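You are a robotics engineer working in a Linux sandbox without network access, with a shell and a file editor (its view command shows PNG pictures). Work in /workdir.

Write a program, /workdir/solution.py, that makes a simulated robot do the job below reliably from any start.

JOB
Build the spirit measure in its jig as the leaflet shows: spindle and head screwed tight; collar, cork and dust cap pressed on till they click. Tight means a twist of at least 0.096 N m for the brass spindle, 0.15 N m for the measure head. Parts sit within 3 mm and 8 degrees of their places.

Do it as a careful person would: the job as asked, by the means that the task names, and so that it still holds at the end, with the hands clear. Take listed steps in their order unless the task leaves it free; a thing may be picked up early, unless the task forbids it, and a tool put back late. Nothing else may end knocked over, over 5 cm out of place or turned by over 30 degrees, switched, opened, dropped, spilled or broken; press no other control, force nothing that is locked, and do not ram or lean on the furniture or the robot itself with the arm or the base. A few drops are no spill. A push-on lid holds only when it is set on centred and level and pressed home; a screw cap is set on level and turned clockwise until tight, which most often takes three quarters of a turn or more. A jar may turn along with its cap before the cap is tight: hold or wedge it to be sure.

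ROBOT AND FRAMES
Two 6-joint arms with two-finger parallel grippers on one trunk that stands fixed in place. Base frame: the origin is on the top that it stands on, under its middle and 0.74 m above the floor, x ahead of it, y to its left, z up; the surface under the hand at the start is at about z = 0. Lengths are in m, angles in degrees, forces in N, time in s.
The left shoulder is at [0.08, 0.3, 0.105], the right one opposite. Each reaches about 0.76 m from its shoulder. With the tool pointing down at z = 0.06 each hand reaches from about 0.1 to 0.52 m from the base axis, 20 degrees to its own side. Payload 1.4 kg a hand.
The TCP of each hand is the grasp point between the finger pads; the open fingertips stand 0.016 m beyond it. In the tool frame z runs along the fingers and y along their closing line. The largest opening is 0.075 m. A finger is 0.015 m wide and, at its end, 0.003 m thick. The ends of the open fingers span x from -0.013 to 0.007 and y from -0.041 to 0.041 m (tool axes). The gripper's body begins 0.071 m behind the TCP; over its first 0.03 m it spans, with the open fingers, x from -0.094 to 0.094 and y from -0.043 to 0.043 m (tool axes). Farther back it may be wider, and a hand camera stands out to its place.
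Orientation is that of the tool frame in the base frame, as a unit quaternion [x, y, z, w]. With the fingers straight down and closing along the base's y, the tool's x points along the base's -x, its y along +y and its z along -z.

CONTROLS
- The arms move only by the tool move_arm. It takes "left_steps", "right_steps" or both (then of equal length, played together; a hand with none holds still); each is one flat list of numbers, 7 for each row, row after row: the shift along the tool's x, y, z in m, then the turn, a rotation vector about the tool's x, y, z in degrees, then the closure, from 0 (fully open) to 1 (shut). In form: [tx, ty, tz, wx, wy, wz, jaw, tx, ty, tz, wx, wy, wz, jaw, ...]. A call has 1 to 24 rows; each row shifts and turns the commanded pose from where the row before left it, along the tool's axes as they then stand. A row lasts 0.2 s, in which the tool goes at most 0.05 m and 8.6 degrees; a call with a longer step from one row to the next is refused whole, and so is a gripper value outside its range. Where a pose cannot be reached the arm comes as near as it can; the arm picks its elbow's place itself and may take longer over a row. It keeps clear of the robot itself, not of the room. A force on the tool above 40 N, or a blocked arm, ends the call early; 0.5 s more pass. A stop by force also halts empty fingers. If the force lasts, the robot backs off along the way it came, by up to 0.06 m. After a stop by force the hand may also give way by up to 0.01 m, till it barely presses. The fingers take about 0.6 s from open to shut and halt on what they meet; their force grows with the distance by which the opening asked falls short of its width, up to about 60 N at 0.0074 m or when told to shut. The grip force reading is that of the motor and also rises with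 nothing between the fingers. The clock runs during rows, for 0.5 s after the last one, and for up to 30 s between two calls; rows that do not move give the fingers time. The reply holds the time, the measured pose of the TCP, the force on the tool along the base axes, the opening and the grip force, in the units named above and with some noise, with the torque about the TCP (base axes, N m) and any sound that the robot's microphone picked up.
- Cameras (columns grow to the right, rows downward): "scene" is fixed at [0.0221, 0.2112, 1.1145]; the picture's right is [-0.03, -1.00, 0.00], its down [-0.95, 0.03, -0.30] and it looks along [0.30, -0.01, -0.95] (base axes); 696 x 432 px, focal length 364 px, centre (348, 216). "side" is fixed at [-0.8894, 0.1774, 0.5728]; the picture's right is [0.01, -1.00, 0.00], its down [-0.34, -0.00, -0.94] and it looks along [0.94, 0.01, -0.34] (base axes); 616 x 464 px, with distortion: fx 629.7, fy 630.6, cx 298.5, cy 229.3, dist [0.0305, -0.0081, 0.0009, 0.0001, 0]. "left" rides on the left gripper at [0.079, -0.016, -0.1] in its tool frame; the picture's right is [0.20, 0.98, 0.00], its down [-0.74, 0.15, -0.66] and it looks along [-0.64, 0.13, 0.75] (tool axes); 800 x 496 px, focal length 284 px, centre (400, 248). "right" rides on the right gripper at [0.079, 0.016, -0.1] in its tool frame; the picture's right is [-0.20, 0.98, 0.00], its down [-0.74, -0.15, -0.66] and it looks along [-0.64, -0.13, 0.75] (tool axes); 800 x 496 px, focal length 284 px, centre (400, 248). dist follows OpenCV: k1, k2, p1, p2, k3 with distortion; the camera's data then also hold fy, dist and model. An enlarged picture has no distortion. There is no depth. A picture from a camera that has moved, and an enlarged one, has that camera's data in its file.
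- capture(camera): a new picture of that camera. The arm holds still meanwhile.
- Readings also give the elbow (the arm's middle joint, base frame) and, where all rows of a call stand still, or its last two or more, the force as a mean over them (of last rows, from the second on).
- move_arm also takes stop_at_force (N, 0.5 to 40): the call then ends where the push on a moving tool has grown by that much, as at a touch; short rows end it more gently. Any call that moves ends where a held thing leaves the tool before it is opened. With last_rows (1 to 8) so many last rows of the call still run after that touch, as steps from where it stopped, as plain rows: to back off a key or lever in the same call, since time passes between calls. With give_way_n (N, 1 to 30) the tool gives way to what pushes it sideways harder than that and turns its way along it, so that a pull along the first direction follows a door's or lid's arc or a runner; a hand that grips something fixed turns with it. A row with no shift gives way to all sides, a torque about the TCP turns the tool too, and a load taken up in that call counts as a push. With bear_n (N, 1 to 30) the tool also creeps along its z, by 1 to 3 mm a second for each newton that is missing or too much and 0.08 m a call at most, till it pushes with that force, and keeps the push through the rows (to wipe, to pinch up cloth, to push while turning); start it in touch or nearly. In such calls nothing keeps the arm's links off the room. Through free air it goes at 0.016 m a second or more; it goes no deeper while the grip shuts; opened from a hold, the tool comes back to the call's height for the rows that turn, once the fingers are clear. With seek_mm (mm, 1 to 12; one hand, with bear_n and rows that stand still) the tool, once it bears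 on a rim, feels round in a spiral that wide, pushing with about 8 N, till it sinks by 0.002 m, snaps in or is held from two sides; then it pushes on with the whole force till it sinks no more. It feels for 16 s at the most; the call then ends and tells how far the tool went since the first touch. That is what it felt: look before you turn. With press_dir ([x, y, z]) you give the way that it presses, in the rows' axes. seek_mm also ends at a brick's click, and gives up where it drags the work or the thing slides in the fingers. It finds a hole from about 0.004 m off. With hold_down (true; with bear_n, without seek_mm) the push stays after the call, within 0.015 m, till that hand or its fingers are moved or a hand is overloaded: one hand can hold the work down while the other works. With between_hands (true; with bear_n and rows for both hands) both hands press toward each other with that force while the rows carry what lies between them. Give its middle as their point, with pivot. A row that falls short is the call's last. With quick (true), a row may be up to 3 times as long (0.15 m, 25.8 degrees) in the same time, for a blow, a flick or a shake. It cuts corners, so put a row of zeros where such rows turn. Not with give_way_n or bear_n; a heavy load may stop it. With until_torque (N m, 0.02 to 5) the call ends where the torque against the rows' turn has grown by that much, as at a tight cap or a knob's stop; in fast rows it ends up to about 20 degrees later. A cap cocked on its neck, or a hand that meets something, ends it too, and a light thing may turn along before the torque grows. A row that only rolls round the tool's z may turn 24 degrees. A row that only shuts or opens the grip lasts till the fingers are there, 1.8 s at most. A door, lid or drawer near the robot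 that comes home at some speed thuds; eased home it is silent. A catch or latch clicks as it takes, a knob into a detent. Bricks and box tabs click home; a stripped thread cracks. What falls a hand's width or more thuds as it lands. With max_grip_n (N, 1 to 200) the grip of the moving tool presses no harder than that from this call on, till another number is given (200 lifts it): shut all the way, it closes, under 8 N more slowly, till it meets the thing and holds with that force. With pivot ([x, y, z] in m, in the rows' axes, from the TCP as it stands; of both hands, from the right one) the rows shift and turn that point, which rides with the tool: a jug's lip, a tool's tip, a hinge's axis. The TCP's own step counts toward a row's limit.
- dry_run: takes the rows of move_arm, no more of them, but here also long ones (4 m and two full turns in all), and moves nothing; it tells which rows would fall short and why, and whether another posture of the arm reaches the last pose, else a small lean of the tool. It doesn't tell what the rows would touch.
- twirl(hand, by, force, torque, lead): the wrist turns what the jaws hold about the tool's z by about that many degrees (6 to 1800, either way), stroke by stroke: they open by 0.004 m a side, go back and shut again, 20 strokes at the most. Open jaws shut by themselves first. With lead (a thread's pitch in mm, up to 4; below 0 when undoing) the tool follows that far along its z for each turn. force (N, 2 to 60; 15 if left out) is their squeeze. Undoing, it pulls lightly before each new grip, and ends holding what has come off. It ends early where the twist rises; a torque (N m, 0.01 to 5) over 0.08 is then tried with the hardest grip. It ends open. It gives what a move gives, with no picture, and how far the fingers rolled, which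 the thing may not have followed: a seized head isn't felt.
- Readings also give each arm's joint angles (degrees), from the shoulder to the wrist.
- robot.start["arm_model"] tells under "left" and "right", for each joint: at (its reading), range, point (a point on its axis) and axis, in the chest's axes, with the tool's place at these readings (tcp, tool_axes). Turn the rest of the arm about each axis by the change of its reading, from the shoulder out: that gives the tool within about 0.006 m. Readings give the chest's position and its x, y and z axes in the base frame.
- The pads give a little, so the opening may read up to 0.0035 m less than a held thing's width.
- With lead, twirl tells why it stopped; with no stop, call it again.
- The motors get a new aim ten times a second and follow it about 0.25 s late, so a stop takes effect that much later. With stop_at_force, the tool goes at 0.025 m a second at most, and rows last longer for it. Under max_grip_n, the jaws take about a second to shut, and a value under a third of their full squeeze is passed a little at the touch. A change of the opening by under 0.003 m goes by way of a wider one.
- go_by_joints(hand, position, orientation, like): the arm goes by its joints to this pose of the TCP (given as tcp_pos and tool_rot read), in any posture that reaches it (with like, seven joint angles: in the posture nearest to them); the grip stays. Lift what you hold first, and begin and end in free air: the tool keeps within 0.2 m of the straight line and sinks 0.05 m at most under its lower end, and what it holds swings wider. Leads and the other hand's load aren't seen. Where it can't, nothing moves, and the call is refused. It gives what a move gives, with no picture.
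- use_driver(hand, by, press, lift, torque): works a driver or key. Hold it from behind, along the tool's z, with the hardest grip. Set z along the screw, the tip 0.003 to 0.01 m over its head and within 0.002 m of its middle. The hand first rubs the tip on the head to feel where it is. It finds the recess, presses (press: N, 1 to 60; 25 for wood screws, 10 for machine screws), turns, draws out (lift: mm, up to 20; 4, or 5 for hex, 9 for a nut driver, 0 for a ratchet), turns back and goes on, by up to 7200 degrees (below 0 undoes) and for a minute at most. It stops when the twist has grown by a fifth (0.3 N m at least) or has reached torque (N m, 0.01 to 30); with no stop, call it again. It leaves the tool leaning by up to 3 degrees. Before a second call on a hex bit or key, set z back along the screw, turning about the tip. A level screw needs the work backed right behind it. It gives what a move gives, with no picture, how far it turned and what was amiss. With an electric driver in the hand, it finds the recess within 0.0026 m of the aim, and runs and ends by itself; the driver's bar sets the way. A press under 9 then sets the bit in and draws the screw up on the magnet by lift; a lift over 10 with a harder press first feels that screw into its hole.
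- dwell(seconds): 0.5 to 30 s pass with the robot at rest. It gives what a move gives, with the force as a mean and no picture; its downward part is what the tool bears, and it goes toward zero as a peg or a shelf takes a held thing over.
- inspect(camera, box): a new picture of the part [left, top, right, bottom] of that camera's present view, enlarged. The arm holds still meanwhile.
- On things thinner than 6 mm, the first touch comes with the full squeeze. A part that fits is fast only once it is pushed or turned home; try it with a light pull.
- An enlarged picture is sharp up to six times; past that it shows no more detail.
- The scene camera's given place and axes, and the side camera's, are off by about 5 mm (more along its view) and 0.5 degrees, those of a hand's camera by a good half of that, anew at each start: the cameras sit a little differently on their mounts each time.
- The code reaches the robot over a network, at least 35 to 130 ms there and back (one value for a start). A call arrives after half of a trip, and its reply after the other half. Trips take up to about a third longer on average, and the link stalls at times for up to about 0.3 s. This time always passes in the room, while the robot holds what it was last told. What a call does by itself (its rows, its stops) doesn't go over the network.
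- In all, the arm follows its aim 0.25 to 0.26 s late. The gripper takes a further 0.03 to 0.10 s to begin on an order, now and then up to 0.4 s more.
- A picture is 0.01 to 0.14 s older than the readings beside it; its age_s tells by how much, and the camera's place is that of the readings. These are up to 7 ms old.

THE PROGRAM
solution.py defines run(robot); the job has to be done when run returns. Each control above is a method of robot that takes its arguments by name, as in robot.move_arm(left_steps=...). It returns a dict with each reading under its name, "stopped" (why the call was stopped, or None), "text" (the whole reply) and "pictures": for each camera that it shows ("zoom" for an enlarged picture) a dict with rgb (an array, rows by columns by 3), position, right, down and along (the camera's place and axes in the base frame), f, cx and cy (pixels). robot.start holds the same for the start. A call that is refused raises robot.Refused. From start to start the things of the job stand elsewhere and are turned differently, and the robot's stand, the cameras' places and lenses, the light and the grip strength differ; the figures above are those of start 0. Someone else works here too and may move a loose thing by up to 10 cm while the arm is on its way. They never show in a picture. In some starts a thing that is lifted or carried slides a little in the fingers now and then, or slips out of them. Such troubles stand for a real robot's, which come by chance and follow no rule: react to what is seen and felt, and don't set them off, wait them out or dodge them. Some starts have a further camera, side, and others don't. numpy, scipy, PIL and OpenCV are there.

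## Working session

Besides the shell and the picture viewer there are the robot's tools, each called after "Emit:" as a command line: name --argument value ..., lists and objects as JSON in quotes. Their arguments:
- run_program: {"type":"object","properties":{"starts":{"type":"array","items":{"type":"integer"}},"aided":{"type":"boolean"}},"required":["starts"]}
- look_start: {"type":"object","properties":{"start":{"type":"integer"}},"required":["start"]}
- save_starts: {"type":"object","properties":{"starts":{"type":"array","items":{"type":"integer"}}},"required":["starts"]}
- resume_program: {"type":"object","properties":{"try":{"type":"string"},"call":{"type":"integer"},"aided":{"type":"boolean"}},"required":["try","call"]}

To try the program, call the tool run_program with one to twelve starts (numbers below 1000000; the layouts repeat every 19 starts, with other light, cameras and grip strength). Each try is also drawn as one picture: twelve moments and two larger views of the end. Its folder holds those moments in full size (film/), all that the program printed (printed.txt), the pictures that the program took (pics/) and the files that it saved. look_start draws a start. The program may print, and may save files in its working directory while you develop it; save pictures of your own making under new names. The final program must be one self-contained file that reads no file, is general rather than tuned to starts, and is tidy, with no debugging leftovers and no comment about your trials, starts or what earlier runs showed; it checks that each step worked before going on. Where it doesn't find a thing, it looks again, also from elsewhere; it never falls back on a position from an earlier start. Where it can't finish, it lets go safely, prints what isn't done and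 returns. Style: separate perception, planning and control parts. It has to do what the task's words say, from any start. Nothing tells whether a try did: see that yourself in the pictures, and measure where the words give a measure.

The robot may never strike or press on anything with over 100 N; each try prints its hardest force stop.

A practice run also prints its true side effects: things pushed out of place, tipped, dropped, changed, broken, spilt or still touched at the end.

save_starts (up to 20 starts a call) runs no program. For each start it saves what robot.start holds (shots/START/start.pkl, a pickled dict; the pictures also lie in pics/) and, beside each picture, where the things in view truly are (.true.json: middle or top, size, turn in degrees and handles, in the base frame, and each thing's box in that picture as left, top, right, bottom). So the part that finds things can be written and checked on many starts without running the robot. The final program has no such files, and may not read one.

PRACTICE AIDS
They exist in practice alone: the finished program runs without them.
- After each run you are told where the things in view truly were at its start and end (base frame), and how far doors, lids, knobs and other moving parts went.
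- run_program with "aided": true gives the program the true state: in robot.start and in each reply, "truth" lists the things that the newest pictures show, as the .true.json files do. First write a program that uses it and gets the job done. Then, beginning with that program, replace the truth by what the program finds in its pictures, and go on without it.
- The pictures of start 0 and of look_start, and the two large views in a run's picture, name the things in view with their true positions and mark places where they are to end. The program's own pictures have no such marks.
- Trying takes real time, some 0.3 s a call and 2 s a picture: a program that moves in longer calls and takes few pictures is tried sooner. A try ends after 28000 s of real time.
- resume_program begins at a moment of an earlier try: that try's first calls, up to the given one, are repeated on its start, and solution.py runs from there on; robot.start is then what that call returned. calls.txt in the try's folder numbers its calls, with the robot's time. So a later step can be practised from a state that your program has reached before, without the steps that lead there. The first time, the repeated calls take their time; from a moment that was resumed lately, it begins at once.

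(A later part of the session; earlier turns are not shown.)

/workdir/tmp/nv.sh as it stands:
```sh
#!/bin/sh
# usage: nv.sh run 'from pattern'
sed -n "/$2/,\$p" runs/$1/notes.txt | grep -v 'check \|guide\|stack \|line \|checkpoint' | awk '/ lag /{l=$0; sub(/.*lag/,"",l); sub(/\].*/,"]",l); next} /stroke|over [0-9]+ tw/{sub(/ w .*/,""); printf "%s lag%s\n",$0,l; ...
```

Emit:
run_program --starts '[54,55,56,61,66,62,72,71,57,60]' --aided true

```text
start 54: the program ran to its end; ended at 906 s after 565 calls; force stops 0; side effects: none; picture: runs/023_start54/film.png
truly, at the start (base frame, m): push bar middle [0.372, 0.365, 0.025], turned 104.0 degrees; return spring middle [0.323, 0.4, 0.009], turned 93.0 degrees; chrome housing middle [0.465, 0.495, 0.011], turned 95.0 degrees; red seal middle [0.348, 0.551, 0.015], turned -99.0 degrees; sight tube middle [0.312, -0.081, 0.017], turned -4.0 degrees; green seal middle [0.359, 0.624, 0.015], turned -99.0 degrees; brass spindle middle [0.224, 0.632, 0.027], turned -98.0 degrees; measure head middle [0.441, 0.302, 0.031], turned -83.0 degrees; copper collar middle [0.199, -0.098, 0.006], turned 102.0 degrees; tapered cork middle [0.279, 0.137, 0.014], turned -66.0 degrees; dust cap middle [0.164, 0.141, 0.007], turned 47.0 degrees; seal rest middle [0.354, 0.588, 0.006], turned -99.0 degrees
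truly, at the end (base frame, m): push bar middle [0.315, 0.25, 0.045], turned 90.0 degrees; return spring middle [0.316, 0.249, 0.043], turned 62.0 degrees; chrome housing middle [0.315, 0.249, 0.062], turned 59.0 degrees; red seal middle [0.314, 0.249, 0.062], turned -145.0 degrees; sight tube middle [0.314, 0.249, 0.081], turned 39.0 degrees; green seal middle [0.315, 0.249, 0.101], turned -155.0 degrees; brass spindle middle [0.315, 0.25, 0.087], turned -84.0 degrees; measure head middle [0.315, 0.25, 0.136], turned -6.0 degrees; copper collar middle [0.315, 0.25, 0.124], turned 160.0 degrees; tapered cork middle [0.315, 0.25, 0.144], turned -41.0 degrees; dust cap middle [0.315, 0.25, 0.165], turned 61.0 degrees; seal rest middle [0.353, 0.588, 0.006], turned -98.0 degrees
The spirit measure is built.

start 55: the program ran to its end; ended at 958 s after 631 calls; force stops 0; side effects: none; picture: runs/023_start55/film.png
truly, at the start (base frame, m): push bar middle [0.504, 0.253, 0.025], turned 5.0 degrees; return spring middle [0.537, 0.595, 0.009], turned 19.0 degrees; chrome housing middle [0.705, 0.394, 0.011], turned -172.0 degrees; red seal middle [0.54, 0.363, 0.015], turned -122.0 degrees; sight tube middle [0.161, 0.055, 0.017], turned -173.0 degrees; green seal middle [0.58, 0.426, 0.015], turned -122.0 degrees; brass spindle middle [0.425, 0.38, 0.027], turned -93.0 degrees; measure head middle [0.241, -0.026, 0.031], turned -57.0 degrees; copper collar middle [0.238, 0.231, 0.006], turned 10.0 degrees; tapered cork middle [0.415, -0.13, 0.014], turned 18.0 degrees; dust cap middle [0.382, 0.056, 0.007], turned 31.0 degrees; leaflet middle [0.632, 0.048, 0.133], turned -123.0 degrees; seal rest middle [0.56, 0.394, 0.006], turned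 -122.0 degrees
truly, at the end (base frame, m): push bar middle [0.399, 0.166, 0.045], turned 45.0 degrees; return spring middle [0.399, 0.166, 0.043], turned -36.0 degrees; chrome housing middle [0.399, 0.166, 0.062], turned 144.0 degrees; red seal middle [0.399, 0.166, 0.062], turned -155.0 degrees; sight tube middle [0.399, 0.167, 0.081], turned -126.0 degrees; green seal middle [0.399, 0.166, 0.101], turned 173.0 degrees; brass spindle middle [0.399, 0.166, 0.087], turned -37.0 degrees; measure head middle [0.399, 0.166, 0.136], turned 59.0 degrees; copper collar middle [0.399, 0.166, 0.124], turned -22.0 degrees; tapered cork middle [0.399, 0.166, 0.144], turned 1.0 degrees; dust cap middle [0.399, 0.166, 0.165], turned 46.0 degrees
green seal: the fingers do not get to the green seal; trying again
The spirit measure is built.

start 56: the program ran to its end; ended at 895 s after 567 calls; force stops 0; side effects: none; picture: runs/023_start56/film.png
truly, at the start (base frame, m): push bar middle [0.377, 0.283, 0.025], turned -41.0 degrees; return spring middle [0.545, 0.166, 0.009], turned -63.0 degrees; chrome housing middle [0.488, 0.531, 0.011], turned -175.0 degrees; red seal middle [0.492, 0.292, 0.015], turned -101.0 degrees; sight tube middle [0.407, -0.006, 0.017], turned -136.0 degrees; green seal middle [0.506, 0.364, 0.015], turned -101.0 degrees; brass spindle middle [0.379, -0.058, 0.027], turned -4.0 degrees; measure head middle [0.301, -0.141, 0.031], turned -168.0 degrees; copper collar middle [0.215, 0.063, 0.006], turned 2.0 degrees; tapered cork middle [0.303, 0.236, 0.014], turned -107.0 degrees; dust cap middle [0.262, 0.022, 0.007], turned 151.0 degrees; seal rest middle [0.499, 0.328, 0.006], turned -101.0 degrees; leaflet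 middle [0.565, -0.11, 0.133], turned -130.0 degrees
truly, at the end (base frame, m): push bar middle [0.329, 0.095, 0.045], turned -135.0 degrees; return spring middle [0.328, 0.096, 0.043], turned -85.0 degrees; chrome housing middle [0.329, 0.096, 0.062], turned 121.0 degrees; red seal middle [0.328, 0.096, 0.062], turned -136.0 degrees; sight tube middle [0.328, 0.097, 0.081], turned -130.0 degrees; green seal middle [0.329, 0.096, 0.101], turned 174.0 degrees; brass spindle middle [0.329, 0.095, 0.087], turned 78.0 degrees; measure head middle [0.329, 0.095, 0.136], turned -67.0 degrees; copper collar middle [0.329, 0.095, 0.124], turned 6.0 degrees; tapered cork middle [0.329, 0.095, 0.144], turned -129.0 degrees; dust cap middle [0.329, 0.095, 0.165], turned 155.0 degrees; seal rest middle [0.499, 0.326, 0.006], turned -101.0 degrees
green seal: the left hand lost its part; trying again
The spirit measure is built.

start 61: the program ran to its end; ended at 1047 s after 622 calls; force stops 0; side effects: none; picture: runs/023_start61/film.png
truly, at the start (base frame, m): push bar middle [0.432, 0.032, 0.025], turned -139.0 degrees; return spring middle [0.204, -0.044, 0.009], turned -30.0 degrees; chrome housing middle [0.261, 0.321, 0.011], turned -65.0 degrees; red seal middle [0.266, 0.13, 0.015], turned -98.0 degrees; sight tube middle [0.244, -0.356, 0.017], turned 100.0 degrees; green seal middle [0.276, 0.204, 0.015], turned -98.0 degrees; brass spindle middle [0.259, -0.169, 0.027], turned -167.0 degrees; measure head middle [0.35, -0.202, 0.031], turned 87.0 degrees; copper collar middle [0.394, -0.098, 0.006], turned 32.0 degrees; tapered cork middle [0.297, -0.314, 0.014], turned 86.0 degrees; dust cap middle [0.249, -0.063, 0.007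], turned -151.0 degrees; seal rest middle [0.271, 0.167, 0.006], turned -98.0 degrees; leaflet middle [0.6, 0.031, 0.133], turned -92.0 degrees
truly, at the end (base frame, m): push bar middle [0.315, -0.05, 0.045], turned -90.0 degrees; return spring middle [0.316, -0.05, 0.043], turned -46.0 degrees; chrome housing middle [0.315, -0.05, 0.062], turned -140.0 degrees; red seal middle [0.315, -0.051, 0.062], turned -117.0 degrees; sight tube middle [0.315, -0.051, 0.081], turned 177.0 degrees; green seal middle [0.315, -0.05, 0.101], turned -127.0 degrees; brass spindle middle [0.315, -0.05, 0.087], turned -66.0 degrees; measure head middle [0.315, -0.05, 0.136], turned -172.0 degrees; copper collar middle [0.315, -0.05, 0.124], turned 30.0 degrees; tapered cork middle [0.315, -0.05, 0.144], turned 133.0 degrees; dust cap middle [0.315, -0.05, 0.165], turned -114.0 degrees; seal rest middle [0.275, 0.165, 0.006], turned -97.0 degrees
The spirit measure is built.

start 66: the simulator could not run this start; take another

start 62: the program ran to its end; ended at 961 s after 625 calls; force stops 0; side effects: none; picture: runs/023_start62/film.png
truly, at the start (base frame, m): push bar middle [0.339, -0.031, 0.025], turned 100.0 degrees; return spring middle [0.379, 0.149, 0.009], turned 15.0 degrees; chrome housing middle [0.4, -0.194, 0.011], turned -2.0 degrees; red seal middle [0.23, -0.118, 0.015], turned -55.0 degrees; sight tube middle [0.224, -0.361, 0.017], turned -9.0 degrees; green seal middle [0.188, -0.057, 0.015], turned -55.0 degrees; brass spindle middle [0.188, -0.21, 0.027], turned 108.0 degrees; measure head middle [0.368, -0.328, 0.031], turned 47.0 degrees; copper collar middle [0.293, -0.354, 0.006], turned -111.0 degrees;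 tapered cork middle [0.104, -0.2, 0.014], turned 84.0 degrees; dust cap middle [0.329, -0.588, 0.007], turned -27.0 degrees; leaflet middle [0.558, -0.25, 0.133], turned -84.0 degrees; seal rest middle [0.209, -0.088, 0.006], turned -55.0 degrees
truly, at the end (base frame, m): push bar middle [0.265, -0.25, 0.045], turned 90.0 degrees; return spring middle [0.265, -0.25, 0.043], turned -60.0 degrees; chrome housing middle [0.265, -0.25, 0.062], turned -25.0 degrees; red seal middle [0.264, -0.25, 0.062], turned -91.0 degrees; sight tube middle [0.264, -0.25, 0.081], turned 58.0 degrees; green seal middle [0.265, -0.25, 0.101], turned -104.0 degrees; brass spindle middle [0.265, -0.25, 0.087], turned -156.0 degrees; measure head middle [0.265, -0.25, 0.136], turned 127.0 degrees; copper collar middle [0.265, -0.25, 0.124], turned -66.0 degrees; tapered cork middle [0.265, -0.25, 0.144], turned 9.0 degrees; dust cap middle [0.265, -0.25, 0.165], turned 35.0 degrees; seal rest middle [0.21, -0.088, 0.006], turned -55.0 degrees
The spirit measure is built.

start 72: the program crashed; ended at 805 s after 471 calls; force stops 0; side effects: none; picture: runs/023_start72/film.png
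truly, at the start (base frame, m): push bar middle [0.443, -0.086, 0.025], turned 146.0 degrees; return spring middle [0.357, -0.087, 0.009], turned -10.0 degrees; chrome housing middle [0.03, 0.145, 0.011], turned 26.0 degrees; red seal middle [0.213, -0.031, 0.015], turned 3.0 degrees; sight tube middle [0.428, 0.115, 0.017], turned 63.0 degrees; green seal middle [0.139, -0.036, 0.015], turned 3.0 degrees; brass spindle middle [0.361, -0.138, 0.027], turned -177.0 degrees; measure head middle [0.78, -0.159, 0.031], turned -75.0 degrees; copper collar middle [0.67, -0.024, 0.006], turned 163.0 degrees; tapered cork middle [0.342, 0.095, 0.014], turned 19.0 degrees; dust cap middle [0.654, 0.107, 0.007], turned -53.0 degrees; leaflet middle [0.542, 0.308, 0.133], turned -12.0 degrees; seal rest middle [0.176, -0.033, 0.006], turned 3.0 degrees
truly, at the end (base frame, m): push bar middle [0.45, 0.015, 0.045], turned -180.0 degrees; return spring middle [0.449, 0.015, 0.043], turned 21.0 degrees; chrome housing middle [0.45, 0.015, 0.062], turned -58.0 degrees; red seal middle [0.449, 0.015, 0.062], turned 42.0 degrees; sight tube middle [0.449, 0.014, 0.081], turned 55.0 degrees; green seal middle [0.45, 0.015, 0.101], turned 37.0 degrees; brass spindle middle [0.45, 0.015, 0.087], turned -97.0 degrees; measure head middle [0.78, -0.159, 0.031], turned -75.0 degrees; copper collar middle [0.67, -0.024, 0.006], turned 163.0 degrees; tapered cork middle [0.342, 0.095, 0.014], turned 19.0 degrees; dust cap middle [0.654, 0.107, 0.007], turned -53.0 degrees; seal rest middle [0.177, -0.033, 0.006], turned 4.0 degrees; leaflet middle [0.542, 0.308, 0.133], turned -12.0 degrees
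measure head: the measure head cannot be taken; trying again
Traceback (most recent call last):
  File "solution.py", line 2886, in run
    builder = Builder(robot); watch(builder); builder.run()
                                              ~~~~~~~~~~~^^
  File "solution.py", line 2803, in run
    self.build(name)
    ~~~~~~~~~~^^^^^^
  File "solution.py", line 2777, in build
    self.advance(fitter)
    ~~~~~~~~~~~~^^^^^^^^
  File "solution.py", line 2754, in advance
    self.fetch(name)
    ~~~~~~~~~~^^^^^^
  File "solution.py", line 2732, in fetch
    fit = self.inspector.pinpoint(arm, name)
  File "solution.py", line 2176, in pinpoint
    room, fit = self.room, self.locate(arm, name)
                           ~~~~~~~~~~~^^^^^^^^^^^
  File "solution.py", line 2166, in locate
    view = arm.look(part_corners(name, guess), doubt)
  File "solution.py", line 1754, in look
    self._note_joints(joints_for(self.hand, camera_pose(picture) @ inverse(self._given_mount)))
    ~~~~~~~~~~~~~~~~~^^^^^^^^^^^^^^^^^^^^^^^^^^^^^^^^^^^^^^^^^^^^^^^^^^^^^^^^^^^^^^^^^^^^^^^^^^
  File "solution.py", line 1732, in _note_joints
    self.sense, self.joints = sense_after(self.sense, joints - self.joints), joints
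                                                      ~~~~~~~^~~~~~~~~~~~~
TypeError: unsupported operand type(s) for -: 'NoneType' and 'float'

start 71: the program ran to its end; ended at 1000 s after 636 calls; force stops 0; side effects: none; picture: runs/023_start71/film.png
truly, at the start (base frame, m): push bar middle [0.381, 0.331, 0.025], turned -78.0 degrees; return spring middle [0.551, 0.405, 0.009], turned -54.0 degrees; chrome housing middle [0.503, 0.219, 0.011], turned -19.0 degrees; red seal middle [0.6, 0.28, 0.015], turned -133.0 degrees; sight tube middle [0.329, 0.08, 0.017], turned 50.0 degrees; green seal middle [0.651, 0.335, 0.015], turned -133.0 degrees; brass spindle middle [0.731, 0.406, 0.027], turned -70.0 degrees; measure head middle [0.297, 0.279, 0.031], turned -12.0 degrees; copper collar middle [0.12, 0.182, 0.006], turned 156.0 degrees; tapered cork middle [0.277, -0.02, 0.014], turned 49.0 degrees; dust cap middle [0.19, 0.044, 0.007], turned -66.0 degrees; seal rest middle [0.626, 0.308, 0.006], turned -133.0 degrees; leaflet middle [0.635, 0.069, 0.133], turned -129.0 degrees
truly, at the end (base frame, m): push bar middle [0.4, 0.166, 0.045], turned -135.0 degrees; return spring middle [0.4, 0.166, 0.043], turned -92.0 degrees; chrome housing middle [0.4, 0.167, 0.062], turned -45.0 degrees; red seal middle [0.4, 0.167, 0.062], turned -155.0 degrees; sight tube middle [0.399, 0.166, 0.081], turned 38.0 degrees; green seal middle [0.4, 0.166, 0.101], turned -155.0 degrees; brass spindle middle [0.4, 0.166, 0.087], turned -9.0 degrees; measure head middle [0.4, 0.166, 0.136], turned 32.0 degrees; copper collar middle [0.4, 0.166, 0.124], turned 163.0 degrees; tapered cork middle [0.4, 0.166, 0.144], turned 84.0 degrees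; dust cap middle [0.4, 0.166, 0.165], turned -27.0 degrees
The spirit measure is built.

start 57: the program ran to its end; ended at 1034 s after 681 calls; force stops 0; side effects: none; picture: runs/023_start57/film.png
truly, at the start (base frame, m): push bar middle [0.258, 0.138, 0.025], turned 127.0 degrees; return spring middle [0.662, 0.418, 0.009], turned -123.0 degrees; chrome housing middle [0.685, 0.509, 0.011], turned -85.0 degrees; red seal middle [0.6, 0.23, 0.015], turned -158.0 degrees; sight tube middle [0.458, 0.133, 0.017], turned -101.0 degrees; green seal middle [0.668, 0.258, 0.015], turned -158.0 degrees; brass spindle middle [0.488, 0.256, 0.027], turned -70.0 degrees; measure head middle [0.355, 0.004, 0.031], turned 41.0 degrees; copper collar middle [0.077, 0.127, 0.006], turned -121.0 degrees; tapered cork middle [0.519, 0.07, 0.014], turned 14.0 degrees; dust cap middle [0.202, -0.006, 0.007], turned -87.0 degrees; seal rest middle [0.634, 0.244, 0.006], turned -158.0 degrees; leaflet middle [0.684, 0.025, 0.133], turned -138.0 degrees
truly, at the end (base frame, m): push bar middle [0.4, 0.166, 0.045], turned -135.0 degrees; return spring middle [0.399, 0.165, 0.043], turned -126.0 degrees; chrome housing middle [0.399, 0.166, 0.062], turned -110.0 degrees; red seal middle [0.399, 0.166, 0.062], turned -170.0 degrees; sight tube middle [0.399, 0.166, 0.081], turned -100.0 degrees; green seal middle [0.399, 0.166, 0.101], turned -175.0 degrees; brass spindle middle [0.4, 0.166, 0.087], turned 4.0 degrees; measure head middle [0.4, 0.166, 0.136], turned 125.0 degrees; copper collar middle [0.4, 0.166, 0.124], turned -87.0 degrees; tapered cork middle [0.4, 0.166, 0.144], turned 3.0 degrees; dust cap middle [0.4, 0.166, 0.165],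 turned -43.0 degrees
return spring: the return spring is no longer there; trying again
chrome housing: the fingers do not get to the chrome housing; trying again
The spirit measure is built.

start 60: the program ran to its end; ended at 986 s after 646 calls; force stops 0; side effects: none; picture: runs/023_start60/film.png
truly, at the start (base frame, m): push bar middle [0.2, -0.169, 0.025], turned 100.0 degrees; return spring middle [0.403, 0.036, 0.009], turned 44.0 degrees; chrome housing middle [0.383, -0.037, 0.011], turned 95.0 degrees; red seal middle [0.331, 0.157, 0.015], turned -73.0 degrees; sight tube middle [0.277, -0.28, 0.017], turned 88.0 degrees; green seal middle [0.31, 0.227, 0.015], turned -73.0 degrees; brass spindle middle [0.172, 0.237, 0.027], turned 5.0 degrees; measure head middle [0.425, -0.241, 0.031], turned -164.0 degrees; copper collar middle [0.298, -0.539, 0.006], turned -168.0 degrees; tapered cork middle [0.501, -0.422, 0.014], turned -99.0 degrees; dust cap middle [0.351, -0.299, 0.007], turned -13.0 degrees; seal rest middle [0.321, 0.192, 0.006], turned -73.0 degrees; leaflet middle [0.629, -0.102, 0.133], turned -96.0 degrees
truly, at the end (base frame, m): push bar middle [0.315, -0.15, 0.045], turned 90.0 degrees; return spring middle [0.315, -0.15, 0.043], turned 29.0 degrees; chrome housing middle [0.314, -0.15, 0.062], turned 86.0 degrees; red seal middle [0.314, -0.15, 0.062], turned -103.0 degrees; sight tube middle [0.314, -0.15, 0.081], turned 113.0 degrees; green seal middle [0.315, -0.15, 0.101], turned -166.0 degrees; brass spindle middle [0.315, -0.15, 0.087], turned 4.0 degrees; measure head middle [0.315, -0.15, 0.136], turned -53.0 degrees; copper collar middle [0.315, -0.15, 0.124], turned -92.0 degrees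; tapered cork middle [0.315, -0.15, 0.144], turned -53.0 degrees; dust cap middle [0.315, -0.15, 0.165], turned 26.0 degrees; seal rest middle [0.318, 0.192, 0.006], turned -75.0 degrees
dust cap: the dust cap is no longer there; trying again
The spirit measure is built.
```

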